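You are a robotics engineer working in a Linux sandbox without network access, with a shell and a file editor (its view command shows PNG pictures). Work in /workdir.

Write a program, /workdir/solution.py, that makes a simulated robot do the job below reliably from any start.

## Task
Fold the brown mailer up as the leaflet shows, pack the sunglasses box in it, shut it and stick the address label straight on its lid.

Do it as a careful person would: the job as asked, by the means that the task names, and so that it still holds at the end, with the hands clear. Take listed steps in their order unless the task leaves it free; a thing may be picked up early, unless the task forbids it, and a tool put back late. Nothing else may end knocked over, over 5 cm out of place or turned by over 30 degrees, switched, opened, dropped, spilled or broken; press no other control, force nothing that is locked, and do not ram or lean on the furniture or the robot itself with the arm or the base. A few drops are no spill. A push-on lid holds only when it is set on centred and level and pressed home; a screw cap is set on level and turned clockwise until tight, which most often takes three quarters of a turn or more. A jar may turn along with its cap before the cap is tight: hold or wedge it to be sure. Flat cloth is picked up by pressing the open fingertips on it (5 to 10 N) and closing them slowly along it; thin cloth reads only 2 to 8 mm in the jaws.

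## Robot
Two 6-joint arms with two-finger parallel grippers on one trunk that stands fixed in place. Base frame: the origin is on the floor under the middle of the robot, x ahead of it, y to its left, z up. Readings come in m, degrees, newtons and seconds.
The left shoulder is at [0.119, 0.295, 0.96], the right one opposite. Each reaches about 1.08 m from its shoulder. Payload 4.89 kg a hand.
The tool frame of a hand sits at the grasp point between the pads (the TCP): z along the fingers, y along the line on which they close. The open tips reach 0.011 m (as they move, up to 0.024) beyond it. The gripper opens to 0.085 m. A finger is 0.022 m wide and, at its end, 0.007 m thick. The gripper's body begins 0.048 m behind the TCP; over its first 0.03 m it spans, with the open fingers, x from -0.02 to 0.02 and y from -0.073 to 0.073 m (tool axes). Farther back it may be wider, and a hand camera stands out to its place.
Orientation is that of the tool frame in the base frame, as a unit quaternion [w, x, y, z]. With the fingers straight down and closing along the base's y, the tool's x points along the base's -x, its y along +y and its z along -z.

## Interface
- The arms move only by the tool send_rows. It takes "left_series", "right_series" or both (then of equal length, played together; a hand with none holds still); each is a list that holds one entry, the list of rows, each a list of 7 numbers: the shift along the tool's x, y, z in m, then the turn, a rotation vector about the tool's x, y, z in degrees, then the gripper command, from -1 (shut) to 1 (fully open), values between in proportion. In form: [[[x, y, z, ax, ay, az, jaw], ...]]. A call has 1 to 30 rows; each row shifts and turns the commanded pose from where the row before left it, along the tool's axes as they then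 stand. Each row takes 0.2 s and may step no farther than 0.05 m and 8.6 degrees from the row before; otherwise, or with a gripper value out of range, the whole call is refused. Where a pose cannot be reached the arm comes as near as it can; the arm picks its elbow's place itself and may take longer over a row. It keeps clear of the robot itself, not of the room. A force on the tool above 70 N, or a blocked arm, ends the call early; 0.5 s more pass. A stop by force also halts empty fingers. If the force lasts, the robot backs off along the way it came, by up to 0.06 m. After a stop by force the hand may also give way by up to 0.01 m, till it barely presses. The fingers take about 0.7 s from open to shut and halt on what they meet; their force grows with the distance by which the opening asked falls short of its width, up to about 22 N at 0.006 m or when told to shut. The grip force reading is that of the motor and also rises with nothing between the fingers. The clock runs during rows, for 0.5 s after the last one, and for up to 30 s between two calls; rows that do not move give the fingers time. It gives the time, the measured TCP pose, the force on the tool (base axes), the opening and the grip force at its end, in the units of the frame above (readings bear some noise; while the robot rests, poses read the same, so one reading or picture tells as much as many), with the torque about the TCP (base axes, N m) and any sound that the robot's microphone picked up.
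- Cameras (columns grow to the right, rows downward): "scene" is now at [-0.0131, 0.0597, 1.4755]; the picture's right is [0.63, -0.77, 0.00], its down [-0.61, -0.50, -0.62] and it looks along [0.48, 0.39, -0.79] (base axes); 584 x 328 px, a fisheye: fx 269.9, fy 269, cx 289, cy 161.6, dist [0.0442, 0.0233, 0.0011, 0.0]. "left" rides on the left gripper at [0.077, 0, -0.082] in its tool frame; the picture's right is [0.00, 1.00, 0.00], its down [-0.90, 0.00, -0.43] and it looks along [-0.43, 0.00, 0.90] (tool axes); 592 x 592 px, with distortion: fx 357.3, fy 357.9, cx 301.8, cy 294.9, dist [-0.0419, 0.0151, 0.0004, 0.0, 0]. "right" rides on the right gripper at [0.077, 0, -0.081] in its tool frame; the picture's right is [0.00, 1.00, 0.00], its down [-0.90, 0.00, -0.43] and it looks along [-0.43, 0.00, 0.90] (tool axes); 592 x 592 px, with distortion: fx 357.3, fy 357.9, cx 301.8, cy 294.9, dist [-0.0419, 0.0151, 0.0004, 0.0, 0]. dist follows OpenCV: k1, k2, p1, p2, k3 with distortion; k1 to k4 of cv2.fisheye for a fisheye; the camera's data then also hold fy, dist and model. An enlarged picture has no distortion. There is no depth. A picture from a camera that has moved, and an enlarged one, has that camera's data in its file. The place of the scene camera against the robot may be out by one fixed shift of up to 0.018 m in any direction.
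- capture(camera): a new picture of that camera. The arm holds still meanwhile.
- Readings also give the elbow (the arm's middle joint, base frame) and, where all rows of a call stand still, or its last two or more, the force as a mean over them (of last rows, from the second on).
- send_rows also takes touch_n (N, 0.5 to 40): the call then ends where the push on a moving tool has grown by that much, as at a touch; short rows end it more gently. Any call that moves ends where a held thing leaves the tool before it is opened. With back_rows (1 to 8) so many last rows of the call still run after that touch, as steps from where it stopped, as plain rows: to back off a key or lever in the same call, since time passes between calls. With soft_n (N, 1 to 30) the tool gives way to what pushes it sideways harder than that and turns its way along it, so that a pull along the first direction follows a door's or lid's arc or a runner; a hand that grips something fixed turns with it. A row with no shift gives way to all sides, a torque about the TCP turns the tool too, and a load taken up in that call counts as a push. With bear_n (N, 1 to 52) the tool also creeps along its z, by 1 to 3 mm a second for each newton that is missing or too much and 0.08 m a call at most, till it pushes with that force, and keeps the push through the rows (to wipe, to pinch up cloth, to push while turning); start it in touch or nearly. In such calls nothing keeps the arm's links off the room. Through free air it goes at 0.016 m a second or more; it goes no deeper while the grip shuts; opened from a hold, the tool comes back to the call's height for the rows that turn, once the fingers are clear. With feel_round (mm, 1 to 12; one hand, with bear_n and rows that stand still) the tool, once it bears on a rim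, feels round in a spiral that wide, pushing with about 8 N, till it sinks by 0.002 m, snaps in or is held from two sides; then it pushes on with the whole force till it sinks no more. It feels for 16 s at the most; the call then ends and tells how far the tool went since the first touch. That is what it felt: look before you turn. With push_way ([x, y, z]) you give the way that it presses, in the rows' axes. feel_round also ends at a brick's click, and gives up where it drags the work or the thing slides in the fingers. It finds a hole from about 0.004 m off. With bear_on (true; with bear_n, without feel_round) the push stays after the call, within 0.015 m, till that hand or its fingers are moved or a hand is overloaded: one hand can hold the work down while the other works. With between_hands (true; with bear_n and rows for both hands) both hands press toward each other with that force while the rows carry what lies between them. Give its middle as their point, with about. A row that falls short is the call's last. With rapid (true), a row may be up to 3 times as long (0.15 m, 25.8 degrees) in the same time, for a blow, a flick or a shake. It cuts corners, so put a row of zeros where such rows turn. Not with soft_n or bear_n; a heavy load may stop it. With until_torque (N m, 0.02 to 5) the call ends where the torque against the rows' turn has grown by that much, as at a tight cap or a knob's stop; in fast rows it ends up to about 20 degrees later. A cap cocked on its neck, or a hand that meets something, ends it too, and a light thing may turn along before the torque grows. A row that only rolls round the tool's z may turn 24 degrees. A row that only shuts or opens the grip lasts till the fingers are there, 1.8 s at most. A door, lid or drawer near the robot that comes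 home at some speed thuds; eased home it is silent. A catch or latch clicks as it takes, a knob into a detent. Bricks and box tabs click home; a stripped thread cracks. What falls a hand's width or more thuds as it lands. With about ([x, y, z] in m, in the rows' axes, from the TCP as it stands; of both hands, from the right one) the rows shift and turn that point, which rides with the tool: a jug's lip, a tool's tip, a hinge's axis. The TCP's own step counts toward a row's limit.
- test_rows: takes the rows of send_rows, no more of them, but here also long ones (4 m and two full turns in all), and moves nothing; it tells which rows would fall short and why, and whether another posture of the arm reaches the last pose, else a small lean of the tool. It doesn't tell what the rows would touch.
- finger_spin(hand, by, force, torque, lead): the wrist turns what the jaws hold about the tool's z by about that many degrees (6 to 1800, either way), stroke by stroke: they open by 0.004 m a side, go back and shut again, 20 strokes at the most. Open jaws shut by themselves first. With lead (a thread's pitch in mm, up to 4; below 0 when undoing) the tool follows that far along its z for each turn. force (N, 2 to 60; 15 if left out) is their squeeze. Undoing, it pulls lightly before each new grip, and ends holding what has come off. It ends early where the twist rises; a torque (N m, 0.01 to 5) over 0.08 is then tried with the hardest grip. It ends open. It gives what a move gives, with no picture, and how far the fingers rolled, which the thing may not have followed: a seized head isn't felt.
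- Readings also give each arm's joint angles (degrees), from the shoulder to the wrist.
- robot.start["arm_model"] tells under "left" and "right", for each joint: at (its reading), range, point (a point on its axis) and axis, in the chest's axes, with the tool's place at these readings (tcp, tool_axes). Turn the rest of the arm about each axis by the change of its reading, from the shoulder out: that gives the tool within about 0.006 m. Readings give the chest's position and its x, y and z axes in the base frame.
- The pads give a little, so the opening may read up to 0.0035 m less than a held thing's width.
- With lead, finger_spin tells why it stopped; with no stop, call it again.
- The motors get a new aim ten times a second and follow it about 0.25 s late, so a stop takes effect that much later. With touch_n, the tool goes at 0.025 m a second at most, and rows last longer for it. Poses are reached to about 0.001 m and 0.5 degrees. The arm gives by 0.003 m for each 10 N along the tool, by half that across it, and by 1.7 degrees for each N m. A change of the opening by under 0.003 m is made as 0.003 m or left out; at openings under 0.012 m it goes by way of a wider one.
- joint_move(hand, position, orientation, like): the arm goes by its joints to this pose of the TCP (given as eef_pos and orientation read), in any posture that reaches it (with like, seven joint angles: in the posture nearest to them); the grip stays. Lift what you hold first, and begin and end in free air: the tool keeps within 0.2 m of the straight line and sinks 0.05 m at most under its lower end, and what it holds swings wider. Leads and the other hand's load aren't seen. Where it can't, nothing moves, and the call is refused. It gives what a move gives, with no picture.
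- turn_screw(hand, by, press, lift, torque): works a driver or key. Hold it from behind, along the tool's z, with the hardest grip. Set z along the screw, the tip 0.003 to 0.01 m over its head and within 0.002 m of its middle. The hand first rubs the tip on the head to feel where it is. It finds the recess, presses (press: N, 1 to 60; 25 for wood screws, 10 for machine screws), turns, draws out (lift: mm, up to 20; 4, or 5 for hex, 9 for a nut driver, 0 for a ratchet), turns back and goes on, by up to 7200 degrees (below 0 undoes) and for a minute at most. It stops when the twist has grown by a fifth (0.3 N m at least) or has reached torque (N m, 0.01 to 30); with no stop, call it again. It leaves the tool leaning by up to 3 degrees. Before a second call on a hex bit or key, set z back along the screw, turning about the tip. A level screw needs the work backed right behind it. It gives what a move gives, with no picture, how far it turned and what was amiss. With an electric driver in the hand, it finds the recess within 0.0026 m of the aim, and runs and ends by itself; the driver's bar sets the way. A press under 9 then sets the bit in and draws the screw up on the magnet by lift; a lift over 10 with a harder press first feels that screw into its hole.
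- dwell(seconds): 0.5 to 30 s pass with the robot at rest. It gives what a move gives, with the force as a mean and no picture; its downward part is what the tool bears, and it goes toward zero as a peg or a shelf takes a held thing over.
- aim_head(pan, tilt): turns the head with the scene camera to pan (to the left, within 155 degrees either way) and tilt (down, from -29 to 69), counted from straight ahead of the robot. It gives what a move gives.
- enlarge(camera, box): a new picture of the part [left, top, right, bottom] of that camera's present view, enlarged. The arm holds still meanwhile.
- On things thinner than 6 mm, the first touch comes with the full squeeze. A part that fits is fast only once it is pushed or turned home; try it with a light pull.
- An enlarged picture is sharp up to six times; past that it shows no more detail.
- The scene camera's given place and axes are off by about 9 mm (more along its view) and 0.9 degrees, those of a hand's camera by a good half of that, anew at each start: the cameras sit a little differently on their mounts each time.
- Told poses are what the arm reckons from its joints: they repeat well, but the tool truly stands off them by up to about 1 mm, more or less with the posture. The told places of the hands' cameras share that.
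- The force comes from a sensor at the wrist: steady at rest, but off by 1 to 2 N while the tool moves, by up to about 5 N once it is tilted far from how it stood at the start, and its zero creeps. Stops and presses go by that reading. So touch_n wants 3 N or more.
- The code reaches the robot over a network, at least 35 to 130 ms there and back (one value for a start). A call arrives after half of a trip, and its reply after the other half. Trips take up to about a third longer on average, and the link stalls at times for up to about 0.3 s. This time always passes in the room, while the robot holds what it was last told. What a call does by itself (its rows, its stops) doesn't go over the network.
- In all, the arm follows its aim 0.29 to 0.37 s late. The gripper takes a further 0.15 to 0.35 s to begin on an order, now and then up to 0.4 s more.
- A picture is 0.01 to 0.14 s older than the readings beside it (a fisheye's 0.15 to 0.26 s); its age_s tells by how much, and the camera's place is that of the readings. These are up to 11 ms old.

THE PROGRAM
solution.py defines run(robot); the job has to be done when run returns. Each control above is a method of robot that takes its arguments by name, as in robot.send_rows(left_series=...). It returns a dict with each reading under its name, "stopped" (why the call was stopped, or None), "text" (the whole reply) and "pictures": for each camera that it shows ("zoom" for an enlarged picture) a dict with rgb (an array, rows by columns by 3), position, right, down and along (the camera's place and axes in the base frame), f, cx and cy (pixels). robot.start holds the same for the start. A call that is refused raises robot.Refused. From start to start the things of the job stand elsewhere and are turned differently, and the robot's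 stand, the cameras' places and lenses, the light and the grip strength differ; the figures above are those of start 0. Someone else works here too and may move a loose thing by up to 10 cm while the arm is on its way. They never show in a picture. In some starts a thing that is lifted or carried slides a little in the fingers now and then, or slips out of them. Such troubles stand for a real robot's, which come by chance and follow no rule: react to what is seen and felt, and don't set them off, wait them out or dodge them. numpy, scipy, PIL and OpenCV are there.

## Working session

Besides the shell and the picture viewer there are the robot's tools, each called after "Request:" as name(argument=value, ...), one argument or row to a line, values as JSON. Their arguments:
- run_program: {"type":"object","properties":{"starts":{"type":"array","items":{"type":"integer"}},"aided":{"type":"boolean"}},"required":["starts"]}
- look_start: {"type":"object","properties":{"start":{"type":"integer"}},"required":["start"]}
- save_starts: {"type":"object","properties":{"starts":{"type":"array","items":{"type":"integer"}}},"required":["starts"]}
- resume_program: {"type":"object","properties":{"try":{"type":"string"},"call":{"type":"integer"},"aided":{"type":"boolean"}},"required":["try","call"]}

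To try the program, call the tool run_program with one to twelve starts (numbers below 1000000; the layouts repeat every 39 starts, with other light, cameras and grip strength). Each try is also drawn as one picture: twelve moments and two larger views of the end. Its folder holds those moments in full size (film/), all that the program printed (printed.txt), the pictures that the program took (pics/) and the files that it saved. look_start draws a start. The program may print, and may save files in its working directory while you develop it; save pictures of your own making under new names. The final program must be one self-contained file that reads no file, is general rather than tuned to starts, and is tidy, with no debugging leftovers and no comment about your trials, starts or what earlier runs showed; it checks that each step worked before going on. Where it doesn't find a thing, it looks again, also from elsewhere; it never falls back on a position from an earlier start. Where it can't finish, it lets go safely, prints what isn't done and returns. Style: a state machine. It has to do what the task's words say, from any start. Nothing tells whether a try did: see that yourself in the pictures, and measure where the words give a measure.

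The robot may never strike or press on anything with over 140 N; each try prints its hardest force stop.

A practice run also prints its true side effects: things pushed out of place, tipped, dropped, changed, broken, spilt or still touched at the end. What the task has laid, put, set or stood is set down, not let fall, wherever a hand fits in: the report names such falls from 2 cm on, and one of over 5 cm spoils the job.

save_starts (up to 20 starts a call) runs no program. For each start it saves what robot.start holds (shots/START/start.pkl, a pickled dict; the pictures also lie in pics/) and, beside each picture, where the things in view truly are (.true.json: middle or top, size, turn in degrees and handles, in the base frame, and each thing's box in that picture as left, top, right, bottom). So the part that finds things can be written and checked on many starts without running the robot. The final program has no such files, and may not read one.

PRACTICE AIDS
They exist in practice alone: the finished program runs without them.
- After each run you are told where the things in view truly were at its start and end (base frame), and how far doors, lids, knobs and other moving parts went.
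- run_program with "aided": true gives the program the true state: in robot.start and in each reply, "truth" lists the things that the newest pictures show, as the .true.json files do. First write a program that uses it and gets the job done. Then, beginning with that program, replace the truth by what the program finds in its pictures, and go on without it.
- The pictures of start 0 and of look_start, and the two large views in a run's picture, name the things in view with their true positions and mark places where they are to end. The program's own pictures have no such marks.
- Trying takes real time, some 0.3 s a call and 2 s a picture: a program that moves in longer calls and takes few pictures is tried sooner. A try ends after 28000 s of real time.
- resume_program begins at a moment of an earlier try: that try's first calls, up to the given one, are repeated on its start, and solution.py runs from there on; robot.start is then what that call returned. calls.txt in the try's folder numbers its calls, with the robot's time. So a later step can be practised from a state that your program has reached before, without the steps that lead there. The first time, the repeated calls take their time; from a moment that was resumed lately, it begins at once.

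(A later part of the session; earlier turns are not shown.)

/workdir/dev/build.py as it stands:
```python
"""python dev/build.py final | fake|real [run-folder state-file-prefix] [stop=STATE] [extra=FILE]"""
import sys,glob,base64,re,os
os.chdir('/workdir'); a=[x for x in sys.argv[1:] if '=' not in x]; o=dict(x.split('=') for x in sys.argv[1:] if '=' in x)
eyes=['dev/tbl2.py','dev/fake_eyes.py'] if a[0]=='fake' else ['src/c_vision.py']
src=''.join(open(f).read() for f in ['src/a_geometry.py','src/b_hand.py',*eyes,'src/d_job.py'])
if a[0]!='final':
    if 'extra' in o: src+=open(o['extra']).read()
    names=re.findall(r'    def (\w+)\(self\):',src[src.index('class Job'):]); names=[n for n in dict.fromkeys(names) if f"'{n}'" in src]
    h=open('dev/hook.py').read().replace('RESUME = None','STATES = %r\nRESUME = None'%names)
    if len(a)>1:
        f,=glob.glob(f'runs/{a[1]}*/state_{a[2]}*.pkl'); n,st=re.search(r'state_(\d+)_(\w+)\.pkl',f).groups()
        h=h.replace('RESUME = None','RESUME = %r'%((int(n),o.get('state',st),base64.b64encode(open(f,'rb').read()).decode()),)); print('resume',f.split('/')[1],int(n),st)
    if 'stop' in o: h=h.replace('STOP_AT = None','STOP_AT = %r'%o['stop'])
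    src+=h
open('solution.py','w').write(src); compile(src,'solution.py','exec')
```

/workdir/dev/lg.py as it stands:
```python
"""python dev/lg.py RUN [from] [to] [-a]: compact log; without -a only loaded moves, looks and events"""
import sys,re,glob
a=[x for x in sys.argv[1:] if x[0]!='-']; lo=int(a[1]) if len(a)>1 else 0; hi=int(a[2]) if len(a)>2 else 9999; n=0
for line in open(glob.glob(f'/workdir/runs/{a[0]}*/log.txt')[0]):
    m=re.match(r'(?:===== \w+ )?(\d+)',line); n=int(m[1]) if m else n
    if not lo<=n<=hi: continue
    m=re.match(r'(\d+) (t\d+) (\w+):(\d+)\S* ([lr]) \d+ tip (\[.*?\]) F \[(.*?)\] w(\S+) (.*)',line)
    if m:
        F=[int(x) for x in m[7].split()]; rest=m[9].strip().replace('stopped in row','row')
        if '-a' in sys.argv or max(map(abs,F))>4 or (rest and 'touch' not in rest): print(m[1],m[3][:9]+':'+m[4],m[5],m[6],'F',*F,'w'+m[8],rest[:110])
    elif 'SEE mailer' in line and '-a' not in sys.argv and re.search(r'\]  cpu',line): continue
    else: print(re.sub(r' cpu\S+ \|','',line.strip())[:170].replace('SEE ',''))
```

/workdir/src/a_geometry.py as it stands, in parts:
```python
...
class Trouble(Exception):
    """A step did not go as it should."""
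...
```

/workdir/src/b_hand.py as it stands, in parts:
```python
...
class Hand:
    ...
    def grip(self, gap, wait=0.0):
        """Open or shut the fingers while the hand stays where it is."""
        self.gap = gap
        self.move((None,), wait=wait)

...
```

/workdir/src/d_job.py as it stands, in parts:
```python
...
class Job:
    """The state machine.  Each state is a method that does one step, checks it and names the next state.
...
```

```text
truly, at the end (base frame, m): brown mailer middle [0.643, 0.355, 0.741], turned -96.0 degrees; sunglasses box middle [0.652, 0.353, 0.761], turned 85.0 degrees; brown mailer inside top [0.647, 0.354, 0.743], turned -96.0 degrees; address label middle [0.643, 0.339, 0.804], turned -96.0 degrees; brown mailer lid middle [0.644, 0.355, 0.802], turned to 91.5 degrees (shut 90.0, open 0.0); brown mailer right wall top middle [0.634, 0.26, 0.805], turned to 85.7 degrees (shut 90.0, open 0.0); brown mailer left wall top middle [0.653, 0.449, 0.805], turned to 84.9 degrees (shut 90.0, open 0.0); brown mailer front wall middle [0.584, 0.36, 0.773], turned to 89.4 degrees (shut 90.0, open 0.0); brown mailer tuck flap middle [0.587, 0.36, 0.772], turned to 88.1 degrees (shut 90.0, open 0.0); brown mailer right lid wing middle [0.636, 0.268, 0.779], turned to 91.3 degrees (shut 90.0, open 0.0); brown mailer right front ear middle [0.601, 0.263, 0.772], turned to 89.5 degrees (shut 90.0, open 0.0); brown mailer right inner wall middle [0.634, 0.264, 0.774], turned to 93.6 degrees (shut 90.0, open 0.0); brown mailer right outer wall middle [0.633, 0.257, 0.773], turned to 89.6 degrees (shut 90.0, open 0.0); brown mailer left lid wing middle [0.653, 0.44, 0.779], turned to 91.6 degrees (shut 90.0, open 0.0); brown mailer left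 front ear middle [0.62, 0.452, 0.772], turned to 89.5 degrees (shut 90.0, open 0.0); brown mailer back wall middle [0.701, 0.349, 0.773], turned to 90.8 degrees (shut 90.0, open 0.0)
truly, parts that move: brown mailer left inner wall turns from 90 (shut) to 0 (open) degrees: 0 at the start, 0 to 110.1 on the way, 94.5 at the end; brown mailer left wall top turns from 90 (shut) to 0 (open) degrees: 0 at the start, 0 to 98.9 on the way, 84.9 at the end; brown mailer left back ear turns from 90 (shut) to 0 (open) degrees: 0 at the start, -72.4 to 157 on the way, 89.5 at the end; brown mailer left outer wall turns from 90 (shut) to 0 (open) degrees: -0 at the start, -0 to 90.4 on the way, 89.6 at the end; brown mailer back wall turns from 90 (shut) to 0 (open) degrees: -0 at the start, -0.6 to 160.5 on the way, 90.8 at the end; brown mailer left lid wing turns from 90 (shut) to 0 (open) degrees: 0 at the start, 0 to 155.9 on the way, 91.6 at the end; brown mailer lid turns from 90 (shut) to 0 (open) degrees: -0 at the start, -0.9 to 91.5 on the way, 91.5 at the end; brown mailer left front ear turns from 90 (shut) to 0 (open) degrees: -0 at the start, -0.5 to 158.2 on the way, 89.5 at the end
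0 survey; 20 make_room; 20 align; 54 lift_back; 78 raise_back; 107 raise_front; 130 present_side; 145 fold_ears; 161 raise_side; 170 roll_side; 183 fold_wing; 197 present_side; 213 fold_ears; 229 raise_side; 238 roll_side; 251 crease_tuck; 262 fold_wing; 273 face_front; 282 fetch_box; 294 fetch_box; 294 pick_box; 308 pack; 327 face_front; 327 square_wings; 333 shut; 357 peel_label; 376 stick_label; 393 rub_label; The label lies 0.2 degrees from straight.
The mailer is folded, packed, shut and labelled.

start 215: the program ran to its end; ended at 796 s after 418 calls; force stops 0; side effects: none; picture: runs/061_start215/film.png
truly, at the start (base frame, m): brown mailer middle [0.661, 0.353, 0.741], turned -31.0 degrees; sunglasses box middle [0.882, 0.133, 0.758], turned -93.0 degrees; brown mailer inside top [0.663, 0.356, 0.743], turned -31.0 degrees; address label middle [0.982, 0.275, 0.815], turned -77.0 degrees; brow pad middle [0.424, 0.556, 0.754], turned -45.0 degrees; brown mailer left inner wall middle [0.49, 0.455, 0.741], turned to 0.0 degrees (shut 90.0, open 0.0); brown mailer left wall top middle [0.52, 0.438, 0.741], turned to 0.0 degrees (shut 90.0, open 0.0); ear grip middle [0.474, 0.605, 0.764], turned -45.0 degrees; brown mailer left outer wall middle [0.55, 0.42, 0.741], turned to -0.0 degrees (shut 90.0, open 0.0); brown mailer left front ear middle [0.511, 0.339, 0.741], turned to -0.0 degrees (shut 90.0, open 0.0); brow pad middle [0.363, 0.617, 0.754], turned -45.0 degrees; ear grip middle [0.413, 0.666, 0.764], turned -45.0 degrees; brown mailer left back ear middle [0.603, 0.492, 0.741], turned to 0.0 degrees (shut 90.0, open 0.0); side shield middle [0.526, 0.657, 0.772], turned -45.0 degrees; side shield middle [0.465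, 0.718, 0.772], turned -45.0 degrees; brown mailer right front ear middle [0.719, 0.214, 0.741], turned to -0.0 degrees (shut 90.0, open 0.0)
truly, at the end (base frame, m): brown mailer middle [0.682, 0.391, 0.741], turned -93.0 degrees; sunglasses box middle [0.691, 0.389, 0.761], turned 87.0 degrees; brown mailer inside top [0.686, 0.39, 0.743], turned -93.0 degrees; address label middle [0.683, 0.375, 0.804], turned -93.0 degrees; brown mailer lid middle [0.683, 0.391, 0.802], turned to 91.5 degrees (shut 90.0, open 0.0); brown mailer right wall top middle [0.677, 0.295, 0.805], turned to 84.4 degrees (shut 90.0, open 0.0); brown mailer left wall top middle [0.687, 0.486, 0.805], turned to 88.3 degrees (shut 90.0, open 0.0); brown mailer front wall middle [0.623, 0.394, 0.773], turned to 89.4 degrees (shut 90.0, open 0.0); brown mailer tuck flap middle [0.626, 0.394, 0.772], turned to 88.1 degrees (shut 90.0, open 0.0); brown mailer right lid wing middle [0.678, 0.304, 0.779], turned to 89.7 degrees (shut 90.0, open 0.0); brown mailer right front ear middle [0.644, 0.297, 0.772], turned to 89.5 degrees (shut 90.0, open 0.0); brown mailer right inner wall middle [0.677, 0.299, 0.774], turned to 94.9 degrees (shut 90.0, open 0.0); brown mailer right outer wall middle [0.676, 0.292, 0.773], turned to 89.6 degrees (shut 90.0, open 0.0); brown mailer left lid wing middle [0.688, 0.477, 0.779], turned to 91.9 degrees (shut 90.0, open 0.0); brown mailer left front ear middle [0.654, 0.487, 0.772], turned to 89.5 degrees (shut 90.0, open 0.0); brown mailer back wall middle [0.74, 0.387, 0.773], turned to 90.8 degrees (shut 90.0, open 0.0)
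truly, parts that move: brown mailer left inner wall turns from 90 (shut) to 0 (open) degrees: 0 at the start, 0 to 110.8 on the way, 91 at the end; brown mailer left wall top turns from 90 (shut) to 0 (open) degrees: 0 at the start, 0 to 98.8 on the way, 88.3 at the end; brown mailer left outer wall turns from 90 (shut) to 0 (open) degrees: -0 at the start, -0 to 90.4 on the way, 89.6 at the end; brown mailer left front ear turns from 90 (shut) to 0 (open) degrees: -0 at the start, -0.1 to 159.9 on the way, 89.5 at the end; brown mailer left back ear turns from 90 (shut) to 0 (open) degrees: 0 at the start, -72.6 to 158.8 on the way, 89.5 at the end; brown mailer right front ear turns from 90 (shut) to 0 (open) degrees: -0 at the start, -0 to 156.8 on the way, 89.5 at the end; brown mailer back wall turns from 90 (shut) to 0 (open) degrees: -0 at the start, -0.7 to 160.6 on the way, 90.8 at the end; brown mailer left lid wing turns from 90 (shut) to 0 (open) degrees: 0 at the start, 0 to 156.5 on the way, 91.9 at the end
0 survey; 20 make_room; 20 align; 42 lift_back; 66 raise_back; 95 raise_front; 118 present_side; 133 fold_ears; 149 raise_side; 158 roll_side; 171 fold_wing; 185 present_side; 201 fold_ears; 217 raise_side; 226 roll_side; 249 crease_tuck; 260 fold_wing; 271 face_front; 280 fetch_box; 292 fetch_box; 292 pick_box; 306 pack; 325 face_front; 325 square_wings; 328 shut; 353 peel_label; 372 stick_label; 389 rub_label; The label lies 0.7 degrees from straight.
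The mailer is folded, packed, shut and labelled.

start 220: the program ran to its end; ended at 811 s after 431 calls; force stops 0; side effects: none; picture: runs/061_start220/film.png
truly, at the start (base frame, m): brown mailer middle [0.65, -0.198, 0.741], turned -80.0 degrees; sunglasses box middle [0.603, -0.492, 0.758], turned 114.0 degrees; brown mailer inside top [0.654, -0.197, 0.743], turned -80.0 degrees; address label middle [0.815, -0.51, 0.815], turned -107.0 degrees; brown mailer left inner wall middle [0.616, -0.001, 0.741], turned to 0.0 degrees (shut 90.0, open 0.0); brow pad middle [0.593, 0.093, 0.754], turned -90.0 degrees; brown mailer left wall top middle [0.622, -0.035, 0.741], turned to 0.0 degrees (shut 90.0, open 0.0); ear grip middle [0.663, 0.093, 0.764], turned -90.0 degrees; brown mailer left front ear middle [0.542, -0.094, 0.741], turned to -0.0 degrees (shut 90.0, open 0.0); brown mailer left outer wall middle [0.628, -0.07, 0.741], turned to -0.0 degrees (shut 90.0, open 0.0); side shield middle [0.736, 0.093, 0.772], turned -90.0 degrees; brow pad middle [0.593, 0.179, 0.754], turned -90.0 degrees; brown mailer left back ear middle [0.717, -0.063, 0.741], turned to 0.0 degrees (shut 90.0, open 0.0); ear grip middle [0.663, 0.179, 0.764], turned -90.0 degrees; brown mailer front wall middle [0.562, -0.213, 0.741], turned to 0.0 degrees (shut 90.0, open 0.0); left sport temple middle [0.816, 0.099, 0.816], turned -90.0 degrees
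truly, at the end (base frame, m): brown mailer middle [0.655, -0.21, 0.741], turned -69.0 degrees; sunglasses box middle [0.664, -0.206, 0.761], turned 111.0 degrees; brown mailer inside top [0.659, -0.209, 0.743], turned -69.0 degrees; address label middle [0.66, -0.225, 0.804], turned -70.0 degrees; brown mailer lid middle [0.656, -0.21, 0.802], turned to 91.5 degrees (shut 90.0, open 0.0); brown mailer right wall top middle [0.688, -0.3, 0.805], turned to 85.7 degrees (shut 90.0, open 0.0); brown mailer left wall top middle [0.621, -0.121, 0.805], turned to 87.0 degrees (shut 90.0, open 0.0); brown mailer front wall middle [0.599, -0.231, 0.773], turned to 89.4 degrees (shut 90.0, open 0.0); brown mailer tuck flap middle [0.602, -0.23, 0.772], turned to 88.1 degrees (shut 90.0, open 0.0); brown mailer right lid wing middle [0.686, -0.291, 0.779], turned to 92.4 degrees (shut 90.0, open 0.0); brown mailer right front ear middle [0.657, -0.311, 0.772], turned to 89.5 degrees (shut 90.0, open 0.0); brown mailer right inner wall middle [0.687, -0.296, 0.774], turned to 93.6 degrees (shut 90.0, open 0.0); brown mailer right outer wall middle [0.69, -0.303, 0.773], turned to 89.6 degrees (shut 90.0, open 0.0); brown mailer left lid wing middle [0.625, -0.129, 0.779], turned to 91.6 degrees (shut 90.0, open 0.0); brown mailer left front ear middle [0.59, -0.133, 0.772], turned to 89.5 degrees (shut 90.0, open 0.0); brown mailer back wall middle [0.71, -0.19, 0.773], turned to 90.8 degrees (shut 90.0, open 0.0)
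truly, parts that move: brown mailer left inner wall turns from 90 (shut) to 0 (open) degrees: 0 at the start, 0 to 110.1 on the way, 92.3 at the end; brown mailer left wall top turns from 90 (shut) to 0 (open) degrees: 0 at the start, -0.3 to 98.7 on the way, 87 at the end; brown mailer left front ear turns from 90 (shut) to 0 (open) degrees: -0 at the start, -0 to 160.6 on the way, 89.5 at the end; brown mailer left outer wall turns from 90 (shut) to 0 (open) degrees: -0 at the start, -0 to 90.4 on the way, 89.6 at the end; brown mailer left back ear turns from 90 (shut) to 0 (open) degrees: 0 at the start, -74.5 to 153.9 on the way, 89.5 at the end; brown mailer front wall turns from 90 (shut) to 0 (open) degrees: 0 at the start, -1.1 to 133.2 on the way, 89.4 at the end; brown mailer right front ear turns from 90 (shut) to 0 (open) degrees: -0 at the start, -0 to 156.3 on the way, 89.5 at the end; brown mailer right inner wall turns from 90 (shut) to 0 (open) degrees: 0 at the start, 0 to 110.5 on the way, 93.6 at the end
0 survey; 20 make_room; 32 make_room; 32 align; 66 lift_back; 90 raise_back; 119 raise_front; 142 present_side; 157 fold_ears; 173 raise_side; 182 roll_side; 195 fold_wing; 209 present_side; 225 fold_ears; 241 raise_side; 250 roll_side; 264 crease_tuck; 275 fold_wing; 286 face_front; 295 fetch_box; 307 fetch_box; 307 pick_box; 321 pack; 339 face_front; 339 square_wings; 342 shut; 367 peel_label; 385 stick_label; 402 rub_label; The label lies 0.4 degrees from straight.
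The mailer is folded, packed, shut and labelled.

start 221: the program ran to its end; ended at 786 s after 440 calls; force stops 0; side effects: none; picture: runs/061_start221/film.png
truly, at the start (base frame, m): brown mailer middle [0.645, 0.309, 0.741], turned -63.0 degrees; sunglasses box middle [0.895, 0.055, 0.758], turned 31.0 degrees; brown mailer inside top [0.648, 0.311, 0.743], turned -63.0 degrees; address label middle [1.021, 0.237, 0.815], turned -62.0 degrees; brown mailer left wall top middle [0.569, 0.455, 0.741], turned to 0.0 degrees (shut 90.0, open 0.0); brown mailer left outer wall middle [0.585, 0.424, 0.741], turned to -0.0 degrees (shut 90.0, open 0.0); brown mailer left inner wall middle [0.553, 0.486, 0.741], turned to 0.0 degrees (shut 90.0, open 0.0); left sport temple middle [0.578, 0.647, 0.816], turned -45.0 degrees; ear grip middle [0.474, 0.535, 0.764], turned -45.0 degrees; side shield middle [0.526, 0.587, 0.772], turned -45.0 degrees; brown mailer left back ear middle [0.668, 0.458, 0.741], turned to 0.0 degrees (shut 90.0, open 0.0); brown mailer left front ear middle [0.51, 0.376, 0.741], turned to -0.0 degrees (shut 90.0, open 0.0); brow pad middle [0.424, 0.485, 0.754], turned -45.0 degrees; brown mailer back wall middle [0.725, 0.351, 0.741], turned to -0.0 degrees (shut 90.0, open 0.0); brown mailer left lid wing middle [0.754, 0.49, 0.741], turned to 0.0 degrees (shut 90.0, open 0.0); brown mailer front wall middle [0.565, 0.268, 0.741], turned to 0.0 degrees (shut 90.0, open 0.0)
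truly, at the end (base frame, m): brown mailer middle [0.682, 0.325, 0.741], turned -99.0 degrees; sunglasses box middle [0.692, 0.324, 0.761], turned -99.0 degrees; brown mailer inside top [0.686, 0.325, 0.743], turned -99.0 degrees; address label middle [0.682, 0.31, 0.804], turned -99.0 degrees; brown mailer lid middle [0.682, 0.325, 0.802], turned to 91.5 degrees (shut 90.0, open 0.0); brown mailer right wall top middle [0.667, 0.231, 0.805], turned to 84.3 degrees (shut 90.0, open 0.0); brown mailer left wall top middle [0.696, 0.42, 0.805], turned to 86.0 degrees (shut 90.0, open 0.0); brown mailer front wall middle [0.623, 0.335, 0.773], turned to 89.4 degrees (shut 90.0, open 0.0); brown mailer tuck flap middle [0.626, 0.334, 0.772], turned to 88.1 degrees (shut 90.0, open 0.0); brown mailer right lid wing middle [0.669, 0.24, 0.779], turned to 91.5 degrees (shut 90.0, open 0.0); brown mailer right front ear middle [0.634, 0.237, 0.772], turned to 89.5 degrees (shut 90.0, open 0.0); brown mailer right inner wall middle [0.668, 0.235, 0.774], turned to 95.0 degrees (shut 90.0, open 0.0); brown mailer right outer wall middle [0.666, 0.228, 0.773], turned to 89.6 degrees (shut 90.0, open 0.0); brown mailer left lid wing middle [0.696, 0.411, 0.779], turned to 90.9 degrees (shut 90.0, open 0.0); brown mailer left front ear middle [0.664, 0.425, 0.772], turned to 89.5 degrees (shut 90.0, open 0.0); brown mailer back wall middle [0.74, 0.316, 0.773], turned to 90.8 degrees (shut 90.0, open 0.0)
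truly, parts that move: brown mailer left wall top turns from 90 (shut) to 0 (open) degrees: 0 at the start, 0 to 98.9 on the way, 86 at the end; brown mailer left outer wall turns from 90 (shut) to 0 (open) degrees: -0 at the start, -0 to 90.4 on the way, 89.6 at the end; brown mailer left inner wall turns from 90 (shut) to 0 (open) degrees: 0 at the start, 0 to 110.3 on the way, 93.4 at the end; brown mailer left back ear turns from 90 (shut) to 0 (open) degrees: 0 at the start, -72.5 to 158 on the way, 89.5 at the end; brown mailer left front ear turns from 90 (shut) to 0 (open) degrees: -0 at the start, -0 to 160.3 on the way, 89.5 at the end; brown mailer back wall turns from 90 (shut) to 0 (open) degrees: -0 at the start, -0.6 to 160.6 on the way, 90.8 at the end; brown mailer left lid wing turns from 90 (shut) to 0 (open) degrees: 0 at the start, 0 to 155.7 on the way, 90.9 at the end; brown mailer front wall turns from 90 (shut) to 0 (open) degrees: 0 at the start, -1.1 to 133.7 on the way, 89.4 at the end
0 survey; 20 make_room; 20 align; 54 lift_back; 78 raise_back; 107 raise_front; 130 present_side; 145 fold_ears; 161 raise_side; 170 roll_side; 183 fold_wing; 197 present_side; 213 fold_ears; 229 raise_side; 238 roll_side; 251 crease_tuck; 262 fold_wing; 273 face_front; 282 fetch_box; 294 fetch_box; 294 pick_box; 302 fetch_box; 314 fetch_box; 314 pick_box; 328 pack; 348 face_front; 348 square_wings; 351 shut; 375 peel_label; 394 stick_label; 411 rub_label; The label lies 0.2 degrees from straight.
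The mailer is folded, packed, shut and labelled.

start 225: the program ran to its end; ended at 768 s after 417 calls; force stops 0; side effects: none; picture: runs/061_start225/film.png
truly, at the start (base frame, m): brown mailer middle [0.637, -0.229, 0.741], turned -80.0 degrees; sunglasses box middle [0.632, -0.526, 0.758], turned 36.0 degrees; brown mailer inside top [0.641, -0.229, 0.743], turned -80.0 degrees; address label middle [0.794, -0.533, 0.815], turned -109.0 degrees; brown mailer left front ear middle [0.529, -0.125, 0.741], turned to -0.0 degrees (shut 90.0, open 0.0); brown mailer left wall top middle [0.609, -0.067, 0.741], turned to 0.0 degrees (shut 90.0, open 0.0); brown mailer left outer wall middle [0.615, -0.101, 0.741], turned to -0.0 degrees (shut 90.0, open 0.0); brown mailer left inner wall middle [0.603, -0.033, 0.741], turned to 0.0 degrees (shut 90.0, open 0.0); brown mailer left back ear middle [0.704, -0.095, 0.741], turned to 0.0 degrees (shut 90.0, open 0.0); brown mailer front wall middle [0.548, -0.245, 0.741], turned to 0.0 degrees (shut 90.0, open 0.0); brow pad middle [0.593, 0.093, 0.754], turned -90.0 degrees; ear grip middle [0.663, 0.093, 0.764], turned -90.0 degrees; brown mailer back wall middle [0.727, -0.214, 0.741], turned to -0.0 degrees (shut 90.0, open 0.0); brown mailer left lid wing middle [0.796, -0.09, 0.741], turned to 0.0 degrees (shut 90.0, open 0.0); brow pad middle [0.593, 0.179, 0.754], turned -90.0 degrees; ear grip middle [0.663, 0.179, 0.764], turned -90.0 degrees
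truly, at the end (base frame, m): brown mailer middle [0.659, -0.208, 0.741], turned -69.0 degrees; sunglasses box middle [0.667, -0.205, 0.761], turned -70.0 degrees; brown mailer inside top [0.662, -0.207, 0.743], turned -69.0 degrees; address label middle [0.665, -0.222, 0.804], turned -70.0 degrees; brown mailer lid middle [0.659, -0.208, 0.802], turned to 91.5 degrees (shut 90.0, open 0.0); brown mailer right wall top middle [0.692, -0.297, 0.805], turned to 85.5 degrees (shut 90.0, open 0.0); brown mailer left wall top middle [0.625, -0.119, 0.805], turned to 83.3 degrees (shut 90.0, open 0.0); brown mailer front wall middle [0.603, -0.23, 0.773], turned to 89.4 degrees (shut 90.0, open 0.0); brown mailer tuck flap middle [0.606, -0.228, 0.772], turned to 88.1 degrees (shut 90.0, open 0.0); brown mailer right lid wing middle [0.69, -0.288, 0.779], turned to 93.5 degrees (shut 90.0, open 0.0); brown mailer right front ear middle [0.662, -0.309, 0.772], turned to 89.5 degrees (shut 90.0, open 0.0); brown mailer right inner wall middle [0.691, -0.294, 0.774], turned to 93.8 degrees (shut 90.0, open 0.0); brown mailer right outer wall middle [0.694, -0.301, 0.773], turned to 89.6 degrees (shut 90.0, open 0.0); brown mailer left lid wing middle [0.629, -0.128, 0.779], turned to 92.8 degrees (shut 90.0, open 0.0); brown mailer left front ear middle [0.594, -0.131, 0.772], turned to 89.6 degrees (shut 90.0, open 0.0); brown mailer back wall middle [0.713, -0.188, 0.773], turned to 90.8 degrees (shut 90.0, open 0.0)
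truly, parts that move: brown mailer left front ear turns from 90 (shut) to 0 (open) degrees: -0 at the start, -1.6 to 161.7 on the way, 89.6 at the end; brown mailer left wall top turns from 90 (shut) to 0 (open) degrees: 0 at the start, -0.3 to 95.4 on the way, 83.3 at the end; brown mailer left outer wall turns from 90 (shut) to 0 (open) degrees: -0 at the start, -0 to 90.5 on the way, 89.6 at the end; brown mailer left inner wall turns from 90 (shut) to 0 (open) degrees: 0 at the start, 0 to 110.4 on the way, 96 at the end; brown mailer left back ear turns from 90 (shut) to 0 (open) degrees: 0 at the start, -73.8 to 155.9 on the way, 89.5 at the end; brown mailer front wall turns from 90 (shut) to 0 (open) degrees: 0 at the start, -1.2 to 135.1 on the way, 89.4 at the end; brown mailer back wall turns from 90 (shut) to 0 (open) degrees: -0 at the start, -0.6 to 161 on the way, 90.8 at the end; brown mailer left lid wing turns from 90 (shut) to 0 (open) degrees: 0 at the start, 0 to 159.2 on the way, 92.8 at the end
0 survey; 20 make_room; 20 align; 54 lift_back; 78 raise_back; 107 raise_front; 130 present_side; 145 fold_ears; 161 raise_side; 170 roll_side; 183 fold_wing; 197 present_side; 213 fold_ears; 229 raise_side; 238 roll_side; 251 crease_tuck; 262 fold_wing; 273 face_front; 282 fetch_box; 294 fetch_box; 294 pick_box; 308 pack; 326 face_front; 326 square_wings; 329 shut; 353 peel_label; 371 stick_label; 388 rub_label; The label lies 0.5 degrees from straight.
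The mailer is folded, packed, shut and labelled.

start 232: the program ran to its end; ended at 799 s after 438 calls; force stops 0; side effects: none; picture: runs/061_start232/film.png
truly, at the start (base frame, m): brown mailer middle [0.687, 0.287, 0.741], turned -35.0 degrees; sunglasses box middle [0.861, 0.076, 0.758], turned -146.0 degrees; brown mailer inside top [0.689, 0.29, 0.743], turned -35.0 degrees; address label middle [0.934, 0.223, 0.815], turned -44.0 degrees; ear grip middle [0.474, 0.535, 0.764], turned -45.0 degrees; brow pad middle [0.424, 0.485, 0.754], turned -45.0 degrees; side shield middle [0.526, 0.587, 0.772], turned -45.0 degrees; left sport temple middle [0.578, 0.647, 0.816], turned -45.0 degrees; ear grip middle [0.413, 0.595, 0.764], turned -45.0 degrees; brown mailer left inner wall middle [0.525, 0.403, 0.741], turned to 0.0 degrees (shut 90.0, open 0.0); brow pad middle [0.363, 0.546, 0.754], turned -45.0 degrees; brown mailer left wall top middle [0.553, 0.383, 0.741], turned to 0.0 degrees (shut 90.0, open 0.0); side shield middle [0.465, 0.647, 0.772], turned -45.0 degrees; right sport temple middle [0.525, 0.699, 0.816], turned -45.0 degrees; brown mailer left outer wall middle [0.581, 0.363, 0.741], turned to -0.0 degrees (shut 90.0, open 0.0); brown mailer left back ear middle [0.64, 0.43, 0.741], turned to 0.0 degrees (shut 90.0, open 0.0)
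truly, at the end (base frame, m): brown mailer middle [0.682, 0.321, 0.741], turned -99.0 degrees; sunglasses box middle [0.691, 0.318, 0.761], turned -98.0 degrees; brown mailer inside top [0.686, 0.321, 0.743], turned -99.0 degrees; address label middle [0.683, 0.306, 0.804], turned -98.0 degrees; brown mailer lid middle [0.683, 0.321, 0.802], turned to 91.5 degrees (shut 90.0, open 0.0); brown mailer right wall top middle [0.668, 0.227, 0.805], turned to 83.6 degrees (shut 90.0, open 0.0); brown mailer left wall top middle [0.696, 0.415, 0.805], turned to 85.2 degrees (shut 90.0, open 0.0); brown mailer front wall middle [0.623, 0.33, 0.773], turned to 89.4 degrees (shut 90.0, open 0.0); brown mailer tuck flap middle [0.627, 0.329, 0.772], turned to 88.1 degrees (shut 90.0, open 0.0); brown mailer right lid wing middle [0.67, 0.236, 0.779], turned to 91.5 degrees (shut 90.0, open 0.0); brown mailer right front ear middle [0.635, 0.232, 0.772], turned to 89.6 degrees (shut 90.0, open 0.0); brown mailer right inner wall middle [0.669, 0.231, 0.774], turned to 95.7 degrees (shut 90.0, open 0.0); brown mailer right outer wall middle [0.668, 0.224, 0.773], turned to 89.6 degrees (shut 90.0, open 0.0); brown mailer left lid wing middle [0.696, 0.407, 0.779], turned to 91.3 degrees (shut 90.0, open 0.0); brown mailer left front ear middle [0.664, 0.42, 0.772], turned to 89.5 degrees (shut 90.0, open 0.0); brown mailer back wall middle [0.74, 0.312, 0.773], turned to 90.8 degrees (shut 90.0, open 0.0)
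truly, parts that move: brown mailer left inner wall turns from 90 (shut) to 0 (open) degrees: 0 at the start, 0 to 110 on the way, 94.1 at the end; brown mailer left wall top turns from 90 (shut) to 0 (open) degrees: 0 at the start, 0 to 98.9 on the way, 85.2 at the end; brown mailer left outer wall turns from 90 (shut) to 0 (open) degrees: -0 at the start, -0 to 90.4 on the way, 89.6 at the end; brown mailer left back ear turns from 90 (shut) to 0 (open) degrees: 0 at the start, -71.9 to 157.1 on the way, 89.5 at the end; brown mailer back wall turns from 90 (shut) to 0 (open) degrees: -0 at the start, -0.7 to 160.3 on the way, 90.8 at the end; brown mailer left lid wing turns from 90 (shut) to 0 (open) degrees: 0 at the start, 0 to 155.5 on the way, 91.3 at the end; brown mailer lid turns from 90 (shut) to 0 (open) degrees: -0 at the start, -0.9 to 91.5 on the way, 91.5 at the end; brown mailer left front ear turns from 90 (shut) to 0 (open) degrees: -0 at the start, -0.4 to 159.7 on the way, 89.5 at the end
0 survey; 20 make_room; 20 align; 54 lift_back; 78 raise_back; 107 raise_front; 130 present_side; 145 fold_ears; 161 raise_side; 170 roll_side; 183 fold_wing; 197 present_side; 213 fold_ears; 229 raise_side; 238 roll_side; 251 crease_tuck; 262 fold_wing; 273 face_front; 282 fetch_box; TROUBLE the left hand did not land where it should
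fetch_box: the left hand did not land where it should
288 recover; 299 face_front; 299 fetch_box; 311 fetch_box; 311 pick_box; 325 pack; 344 face_front; 344 square_wings; 347 shut; 372 peel_label; 392 stick_label; 409 rub_label; The label lies 0.2 degrees from straight.
The mailer is folded, packed, shut and labelled.

start 233: the program ran to its end; ended at 781 s after 422 calls; force stops 0; side effects: none; picture: runs/061_start233/film.png
truly, at the start (base frame, m): brown mailer middle [0.675, 0.346, 0.741], turned -19.0 degrees; sunglasses box middle [0.866, 0.116, 0.758], turned 12.0 degrees; brown mailer inside top [0.677, 0.35, 0.743], turned -19.0 degrees; address label middle [0.965, 0.292, 0.815], turned -56.0 degrees; ear grip middle [0.438, 0.57, 0.764], turned -45.0 degrees; brow pad middle [0.389, 0.52, 0.754], turned -45.0 degrees; side shield middle [0.49, 0.622, 0.772], turned -45.0 degrees; ear grip middle [0.378, 0.631, 0.764], turned -45.0 degrees; brow pad middle [0.328, 0.581, 0.754], turned -45.0 degrees; brown mailer left inner wall middle [0.486, 0.409, 0.741], turned to 0.0 degrees (shut 90.0, open 0.0); left sport temple middle [0.543, 0.682, 0.816], turned -45.0 degrees; brown mailer left wall top middle [0.519, 0.398, 0.741], turned to 0.0 degrees (shut 90.0, open 0.0); side shield middle [0.43, 0.683, 0.772], turned -45.0 degrees; brown mailer left outer wall middle [0.552, 0.387, 0.741], turned to -0.0 degrees (shut 90.0, open 0.0); brown mailer left back ear middle [0.589, 0.469, 0.741], turned to 0.0 degrees (shut 90.0, open 0.0); right sport temple middle [0.49, 0.735, 0.816], turned -45.0 degrees
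truly, at the end (base frame, m): brown mailer middle [0.642, 0.357, 0.741], turned -98.0 degrees; sunglasses box middle [0.651, 0.355, 0.761], turned 82.0 degrees; brown mailer inside top [0.646, 0.357, 0.743], turned -98.0 degrees; address label middle [0.644, 0.343, 0.804], turned -98.0 degrees; brown mailer lid middle [0.643, 0.357, 0.802], turned to 91.5 degrees (shut 90.0, open 0.0); brown mailer right wall top middle [0.629, 0.263, 0.805], turned to 85.7 degrees (shut 90.0, open 0.0); brown mailer left wall top middle [0.655, 0.452, 0.805], turned to 87.6 degrees (shut 90.0, open 0.0); brown mailer front wall middle [0.583, 0.366, 0.773], turned to 89.4 degrees (shut 90.0, open 0.0); brown mailer tuck flap middle [0.586, 0.365, 0.772], turned to 88.1 degrees (shut 90.0, open 0.0); brown mailer right lid wing middle [0.631, 0.272, 0.779], turned to 92.0 degrees (shut 90.0, open 0.0); brown mailer right front ear middle [0.596, 0.268, 0.772], turned to 89.5 degrees (shut 90.0, open 0.0); brown mailer right inner wall middle [0.629, 0.267, 0.774], turned to 93.6 degrees (shut 90.0, open 0.0); brown mailer right outer wall middle [0.628, 0.26, 0.773], turned to 89.6 degrees (shut 90.0, open 0.0); brown mailer left lid wing middle [0.655, 0.443, 0.779], turned to 90.7 degrees (shut 90.0, open 0.0); brown mailer left front ear middle [0.623, 0.456, 0.772], turned to 89.5 degrees (shut 90.0, open 0.0); brown mailer back wall middle [0.7, 0.349, 0.773], turned to 90.8 degrees (shut 90.0, open 0.0)
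truly, parts that move: brown mailer left inner wall turns from 90 (shut) to 0 (open) degrees: 0 at the start, 0 to 99.8 on the way, 91.8 at the end; brown mailer left wall top turns from 90 (shut) to 0 (open) degrees: 0 at the start, 0 to 99 on the way, 87.6 at the end; brown mailer left outer wall turns from 90 (shut) to 0 (open) degrees: -0 at the start, -0 to 90.4 on the way, 89.6 at the end; brown mailer left back ear turns from 90 (shut) to 0 (open) degrees: 0 at the start, -73.5 to 158.7 on the way, 89.5 at the end; brown mailer back wall turns from 90 (shut) to 0 (open) degrees: -0 at the start, -0.6 to 160.8 on the way, 90.8 at the end; brown mailer left lid wing turns from 90 (shut) to 0 (open) degrees: 0 at the start, 0 to 156 on the way, 90.7 at the end; brown mailer lid turns from 90 (shut) to 0 (open) degrees: -0 at the start, -0.9 to 91.5 on the way, 91.5 at the end; brown mailer left front ear turns from 90 (shut) to 0 (open) degrees: -0 at the start, -0.2 to 159.8 on the way, 89.5 at the end
0 survey; 20 make_room; 20 align; 55 lift_back; 79 raise_back; 108 raise_front; 131 present_side; 146 fold_ears; 162 raise_side; 171 roll_side; 184 fold_wing; 198 present_side; 214 fold_ears; 230 raise_side; 239 roll_side; 253 crease_tuck; 264 fold_wing; 275 face_front; 284 fetch_box; 296 fetch_box; 296 pick_box; 310 pack; 329 face_front; 329 square_wings; 332 shut; 357 peel_label; 376 stick_label; 393 rub_label; The label lies 0.1 degrees from straight.
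The mailer is folded, packed, shut and labelled.
```

```bash
cd /workdir; python dev/lg.py 061_start200 292 312 -a | cut -c1-220; python dev/lg.py 061_start232 280 300 -a | cut -c1-220; python dev/lg.py 061_start215 226 250 -a | cut -c1-220
```

```text
294 mailer [-442 161 -55] err 2.9 0.3 0.3 
===== fetch_box 294
PLAN shove_box [-47 -102]
295 over_box:1174 l [-148 161 264] F 1 -1 0 w0.0 
298 box [-113 196 19] err -0.0 -1.7 -0.0
299 shove_box:1188 l [-117 190 64] F 1 -1 0 w0.0 B=[-109 256 18 22]
300 shove_box:1188 l [-113 195 26] F 2 -1 0 w0.0 B=[-109 257 18 22]
TROUBLE fetch_box the left hand did not land where it should
===== recover 300
301 free_hand:1021 l [-113 195 26] F 1 -1 0 w14.0 
302 free_hand:1022 l [-138 170 200] F 2 -1 0 w14.0 
303 stand_off:1123 r [436 -283 474] F 0 0 2 w85.3 
304 sight:1129 l [2 -91 446] F 1 1 0 w85.3 
307 mailer [-444 163 -55] err 0.7 -0.1 0.3 
308 sight:1129 l [30 14 446] F 1 0 0 w85.3 
311 box [-107 258 22] err 1.5 0.4 0.3
311 find_box [-107 258 22] err 1.5 0.4 0.3
===== face_front 311
===== fetch_box 311
PLAN shove_box [-53 -163]
312 over_box:1174 l [-142 223 266] F 1 -1 0 w0.0 
282 mailer [-442 163 -55] err 2.0 0.0 0.2 
===== fetch_box 282
PLAN shove_box [-16 -21]
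283 over_box:1174 l [-178 82 263] F 0 1 0 w0.0 
286 box [-145 117 79] err 0.0 1.0 0.2
287 shove_box:1188 l [-149 113 64] F 0 0 0 w0.0 B=[-91 120 18 -102]
288 shove_box:1188 l [-145 117 27] F 0 1 0 w0.0 B=[-80 121 18 -103]
TROUBLE fetch_box the left hand did not land where it should
===== recover 288
289 free_hand:1021 l [-145 117 26] F 0 1 0 w13.9 
290 free_hand:1022 l [-170 93 200] F 0 1 0 w13.9 
291 stand_off:1123 r [437 -285 474] F 0 0 1 w85.3 
292 sight:1129 l [0 -89 448] F 0 0 0 w85.3 
295 mailer [-442 164 -55] err 0.7 1.0 0.2 
296 sight:1129 l [86 -31 447] F 0 0 0 w85.3 
299 box [-79 121 77] err -0.6 1.0 0.3
299 find_box [-79 121 77] err -0.6 1.0 0.3
===== face_front 299
===== fetch_box 299
PLAN shove_box [-81 -26]
300 over_box:1174 l [-114 86 266] F 0 1 0 w0.0 
226 mailer [-484 100 111] err -0.1 0.0 -0.3 
===== roll_side 226
227 roll_side:1486 r [-190 -12 35] F 0 1 0 w55.2 PIN[51 -59 25][0 2 16]
228 roll_side:1487 r [-101 -12 49] F 0 1 2 w55.2 PIN[51 -60 25][1 3 16] liw=10 lwt=99 low=90
229 roll_side:1491 r [-99 -13 23] F 6 0 -1 w16.0 PIN[50 -60 25][-1 3 16] M=[-483 99 2 112] liw=96 lwt=75 low=89 lfe=90 lbe=90
230 roll_side:1496 r [-96 -12 24] F -2 1 1 w9.2 PIN[50 -60 25][0 1 16] M=[-483 99 1 112] liw=111 lwt=69 low=90
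231 roll_side:1497 r [-95 -12 24] F 0 1 1 w28.3 PIN[50 -60 25][-0 2 16] liw=109
232 roll_side:1498 r [-95 -12 85] F 0 0 0 w28.3 PIN[50 -60 25][-0 1 15]
234 mailer [-483 99 111] err -0.2 -0.1 -0.5 
235 roll_side:1502 r [-95 -5 76] F 0 0 1 w0.0 PIN[52 -59 25][0 2 15]
236 roll_side:1503 r [-94 -5 68] F 1 1 1 w0.0 row 5 touch PIN[52 -59 25][-1 2 15] lwt=70
237 roll_side:1504 r [-93 -5 68] F 2 2 18 w0.0 PIN[52 -59 25][0 1 15]
238 roll_side:1505 r [-97 -12 70] F 0 0 0 w0.0 PIN[52 -59 25][-1 2 15]
239 roll_side:1508 r [-97 -12 19] F 0 1 1 w35.9 PIN[52 -59 25][-0 2 15]
240 roll_side:1496 r [-95 -12 20] F 1 0 0 w9.2 PIN[51 -59 25][-0 2 16] liw=110
241 roll_side:1497 r [-95 -12 21] F 0 1 0 w28.3 PIN[51 -59 25][-0 1 16] liw=104 lwt=75
242 roll_side:1498 r [-96 -11 82] F 0 1 0 w28.3 PIN[51 -59 25][-1 2 15] liw=103 lwt=76
244 mailer [-483 99 111] err -0.1 -0.0 -0.5 
245 roll_side:1502 r [-95 -5 74] F 0 1 0 w0.0 PIN[51 -59 25][-0 1 16]
246 roll_side:1503 r [-95 -5 67] F 0 1 1 w0.0 row 5 touch heard: click, click PIN[51 -59 25][-0 1 15] liw=99 lwt=80
247 roll_side:1504 r [-93 -5 66] F -1 3 24 w0.0 PIN[51 -59 25][0 1 14] liw=91 lwt=89
248 roll_side:1505 r [-96 -12 67] F 0 1 0 w0.0 PIN[51 -59 25][-0 2 15] M=[-483 99 2 112] lwt=88
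249 roll_side:1511 r [-97 -21 143] F 0 1 0 w0.0 PIN[51 -59 25][-1 2 16]
===== crease_tuck 249
250 crease_tu:1522 r [-220 20 227] F 1 1 0 w50.4 PIN[51 -59 25][-0 1 15] M=[-483 100 1 112]
```

View /workdir/runs/061_start222/film.png

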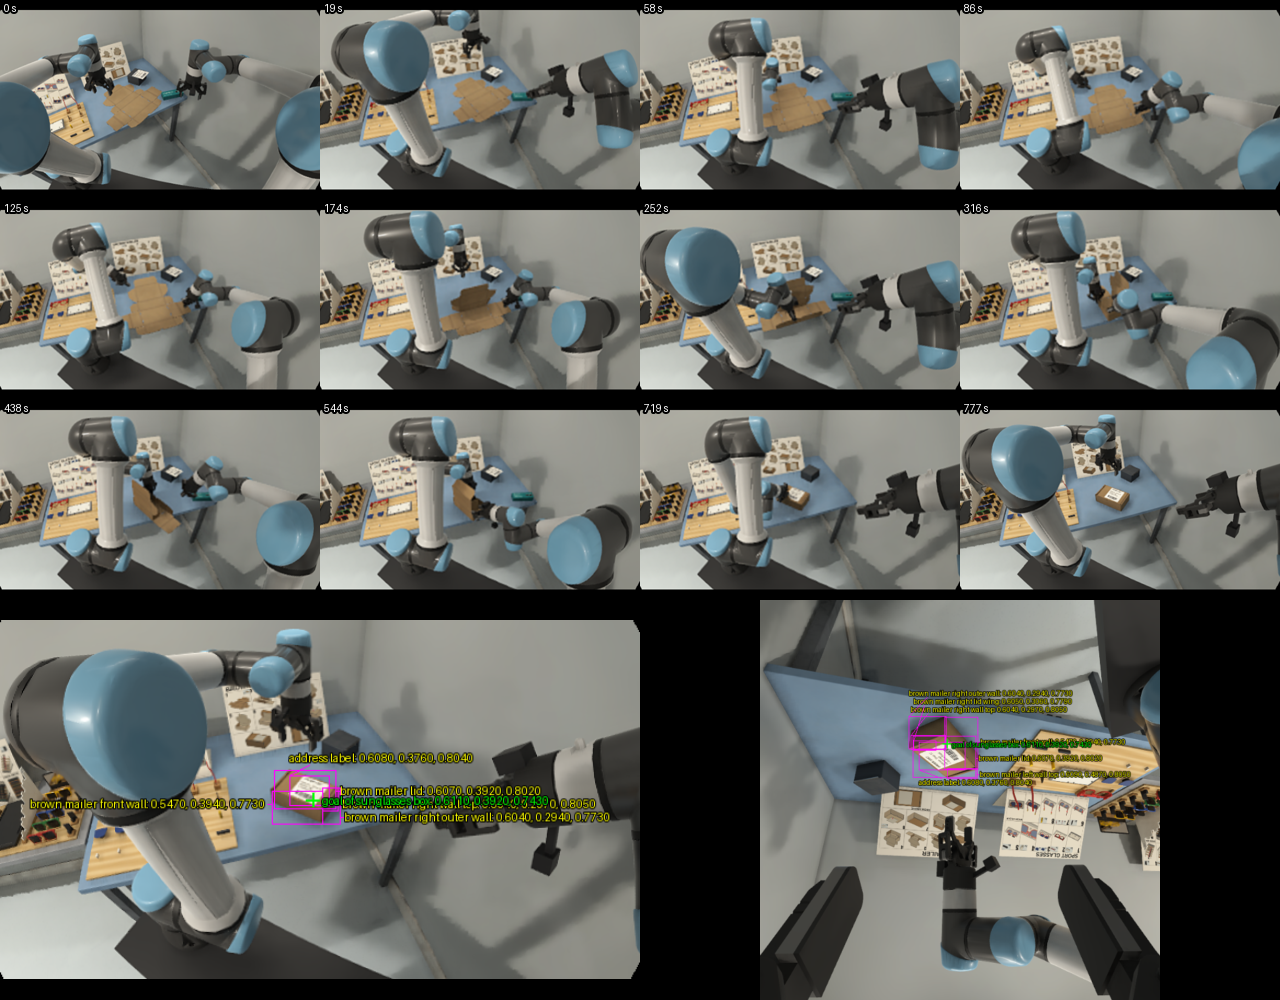

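```bash
cd /workdir && cat > dev/x_drop.py <<'E'

_hover = Job.hover
def _dropping(self, hand, *w, **k):
    _hover(self, hand, *w, **k)
    if self.load == 'box' and not getattr(self, 'dropped', 0):
        self.dropped = 1
        hand.carrying = False
        hand.grip(64); hand.grip(51)
        raise Trouble('dropped (rehearsal)')
Job.hover = _dropping
E
ls runs/061_start222 | grep state_3; python dev/build.py real 061_start222 308_pack extra=dev/x_drop.py stop=peel_label
```

```text
state_308_pack.pkl
state_327_face_front.pkl
state_327_square_wings.pkl
state_330_shut.pkl
state_355_peel_label.pkl
state_373_stick_label.pkl
state_390_rub_label.pkl
resume 061_start222 308 pack
```

Request:
resume_program(
  try="061_start222",
  call=308,
  aided=true,
)

```text
start 222: the program ran to its end; ended at 778 s after 120 calls; force stops 0; side effects: none; picture: runs/062_start222/film.png
truly, at the start (base frame, m): brown mailer middle [0.634, 0.308, 0.741], turned -26.0 degrees; sunglasses box middle [0.79, 0.082, 0.758], turned -60.0 degrees; brown mailer inside top [0.635, 0.312, 0.743], turned -26.0 degrees; address label middle [0.907, 0.358, 0.815], turned -13.0 degrees; brown mailer left inner wall middle [0.455, 0.396, 0.741], turned to 0.0 degrees (shut 90.0, open 0.0); brown mailer left wall top middle [0.486, 0.381, 0.741], turned to 0.0 degrees (shut 90.0, open 0.0); brown mailer left outer wall middle [0.517, 0.366, 0.741], turned to -0.0 degrees (shut 90.0, open 0.0); brown mailer left back ear middle [0.565, 0.442, 0.741], turned to 0.0 degrees (shut 90.0, open 0.0); brown mailer left front ear middle [0.485, 0.282, 0.741], turned to -0.0 degrees (shut 90.0, open 0.0); brow pad middle [0.354, 0.556, 0.754], turned -45.0 degrees; ear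 grip middle [0.403, 0.605, 0.764], turned -45.0 degrees; brown mailer left lid wing middle [0.615, 0.518, 0.741], turned to 0.0 degrees (shut 90.0, open 0.0); brown mailer right front ear middle [0.703, 0.174, 0.741], turned to -0.0 degrees (shut 90.0, open 0.0); brown mailer back wall middle [0.674, 0.389, 0.741], turned to -0.0 degrees (shut 90.0, open 0.0); side shield middle [0.455, 0.657, 0.772], turned -45.0 degrees; brown mailer front wall middle [0.593, 0.227, 0.741], turned to 0.0 degrees (shut 90.0, open 0.0)
truly, at the end (base frame, m): brown mailer middle [0.612, 0.39, 0.741], turned -92.0 degrees; sunglasses box middle [0.622, 0.389, 0.761], turned -92.0 degrees; brown mailer inside top [0.616, 0.39, 0.743], turned -92.0 degrees; address label middle [0.907, 0.358, 0.815], turned -13.0 degrees; brown mailer lid middle [0.612, 0.39, 0.802], turned to 91.1 degrees (shut 90.0, open 0.0); brown mailer front wall middle [0.553, 0.392, 0.773], turned to 89.2 degrees (shut 90.0, open 0.0); brown mailer tuck flap middle [0.556, 0.392, 0.772], turned to 88.5 degrees (shut 90.0, open 0.0); brown mailer right wall top middle [0.608, 0.295, 0.805], turned to 83.5 degrees (shut 90.0, open 0.0); brown mailer left wall top middle [0.616, 0.485, 0.805], turned to 85.6 degrees (shut 90.0, open 0.0); brown mailer right lid wing middle [0.609, 0.304, 0.779], turned to 91.3 degrees (shut 90.0, open 0.0); brown mailer left lid wing middle [0.616, 0.477, 0.779], turned to 90.6 degrees (shut 90.0, open 0.0); brown mailer right front ear middle [0.575, 0.296, 0.772], turned to 89.5 degrees (shut 90.0, open 0.0); brown mailer left front ear middle [0.583, 0.486, 0.772], turned to 89.5 degrees (shut 90.0, open 0.0); brown mailer right inner wall middle [0.608, 0.299, 0.774], turned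 to 95.8 degrees (shut 90.0, open 0.0); brown mailer left inner wall middle [0.616, 0.481, 0.774], turned to 93.7 degrees (shut 90.0, open 0.0); brown mailer back wall middle [0.67, 0.388, 0.773], turned to 91.2 degrees (shut 90.0, open 0.0)
truly, parts that move: brown mailer left inner wall turns from 90 (shut) to 0 (open) degrees: 0 at the start, 0 to 110.4 on the way, 93.7 at the end; brown mailer left wall top turns from 90 (shut) to 0 (open) degrees: 0 at the start, 0 to 98.8 on the way, 85.6 at the end; brown mailer left outer wall turns from 90 (shut) to 0 (open) degrees: -0 at the start, -0 to 90.4 on the way, 89.6 at the end; brown mailer left back ear turns from 90 (shut) to 0 (open) degrees: 0 at the start, -73.1 to 156.3 on the way, 89.5 at the end; brown mailer left front ear turns from 90 (shut) to 0 (open) degrees: -0 at the start, -2.1 to 160.8 on the way, 89.5 at the end; brown mailer left lid wing turns from 90 (shut) to 0 (open) degrees: 0 at the start, 0 to 154.8 on the way, 90.6 at the end; brown mailer right front ear turns from 90 (shut) to 0 (open) degrees: -0 at the start, -2.1 to 157.6 on the way, 89.5 at the end; brown mailer back wall turns from 90 (shut) to 0 (open) degrees: -0 at the start, -0.5 to 160.8 on the way, 91.2 at the end
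308 pack; TROUBLE dropped (rehearsal)
pack: dropped (rehearsal)
316 recover; 330 face_front; 330 fetch_box; 343 fetch_box; 343 pick_box; 357 pack; 380 face_front; 400 square_wings; 403 shut; 428 peel_label;
```

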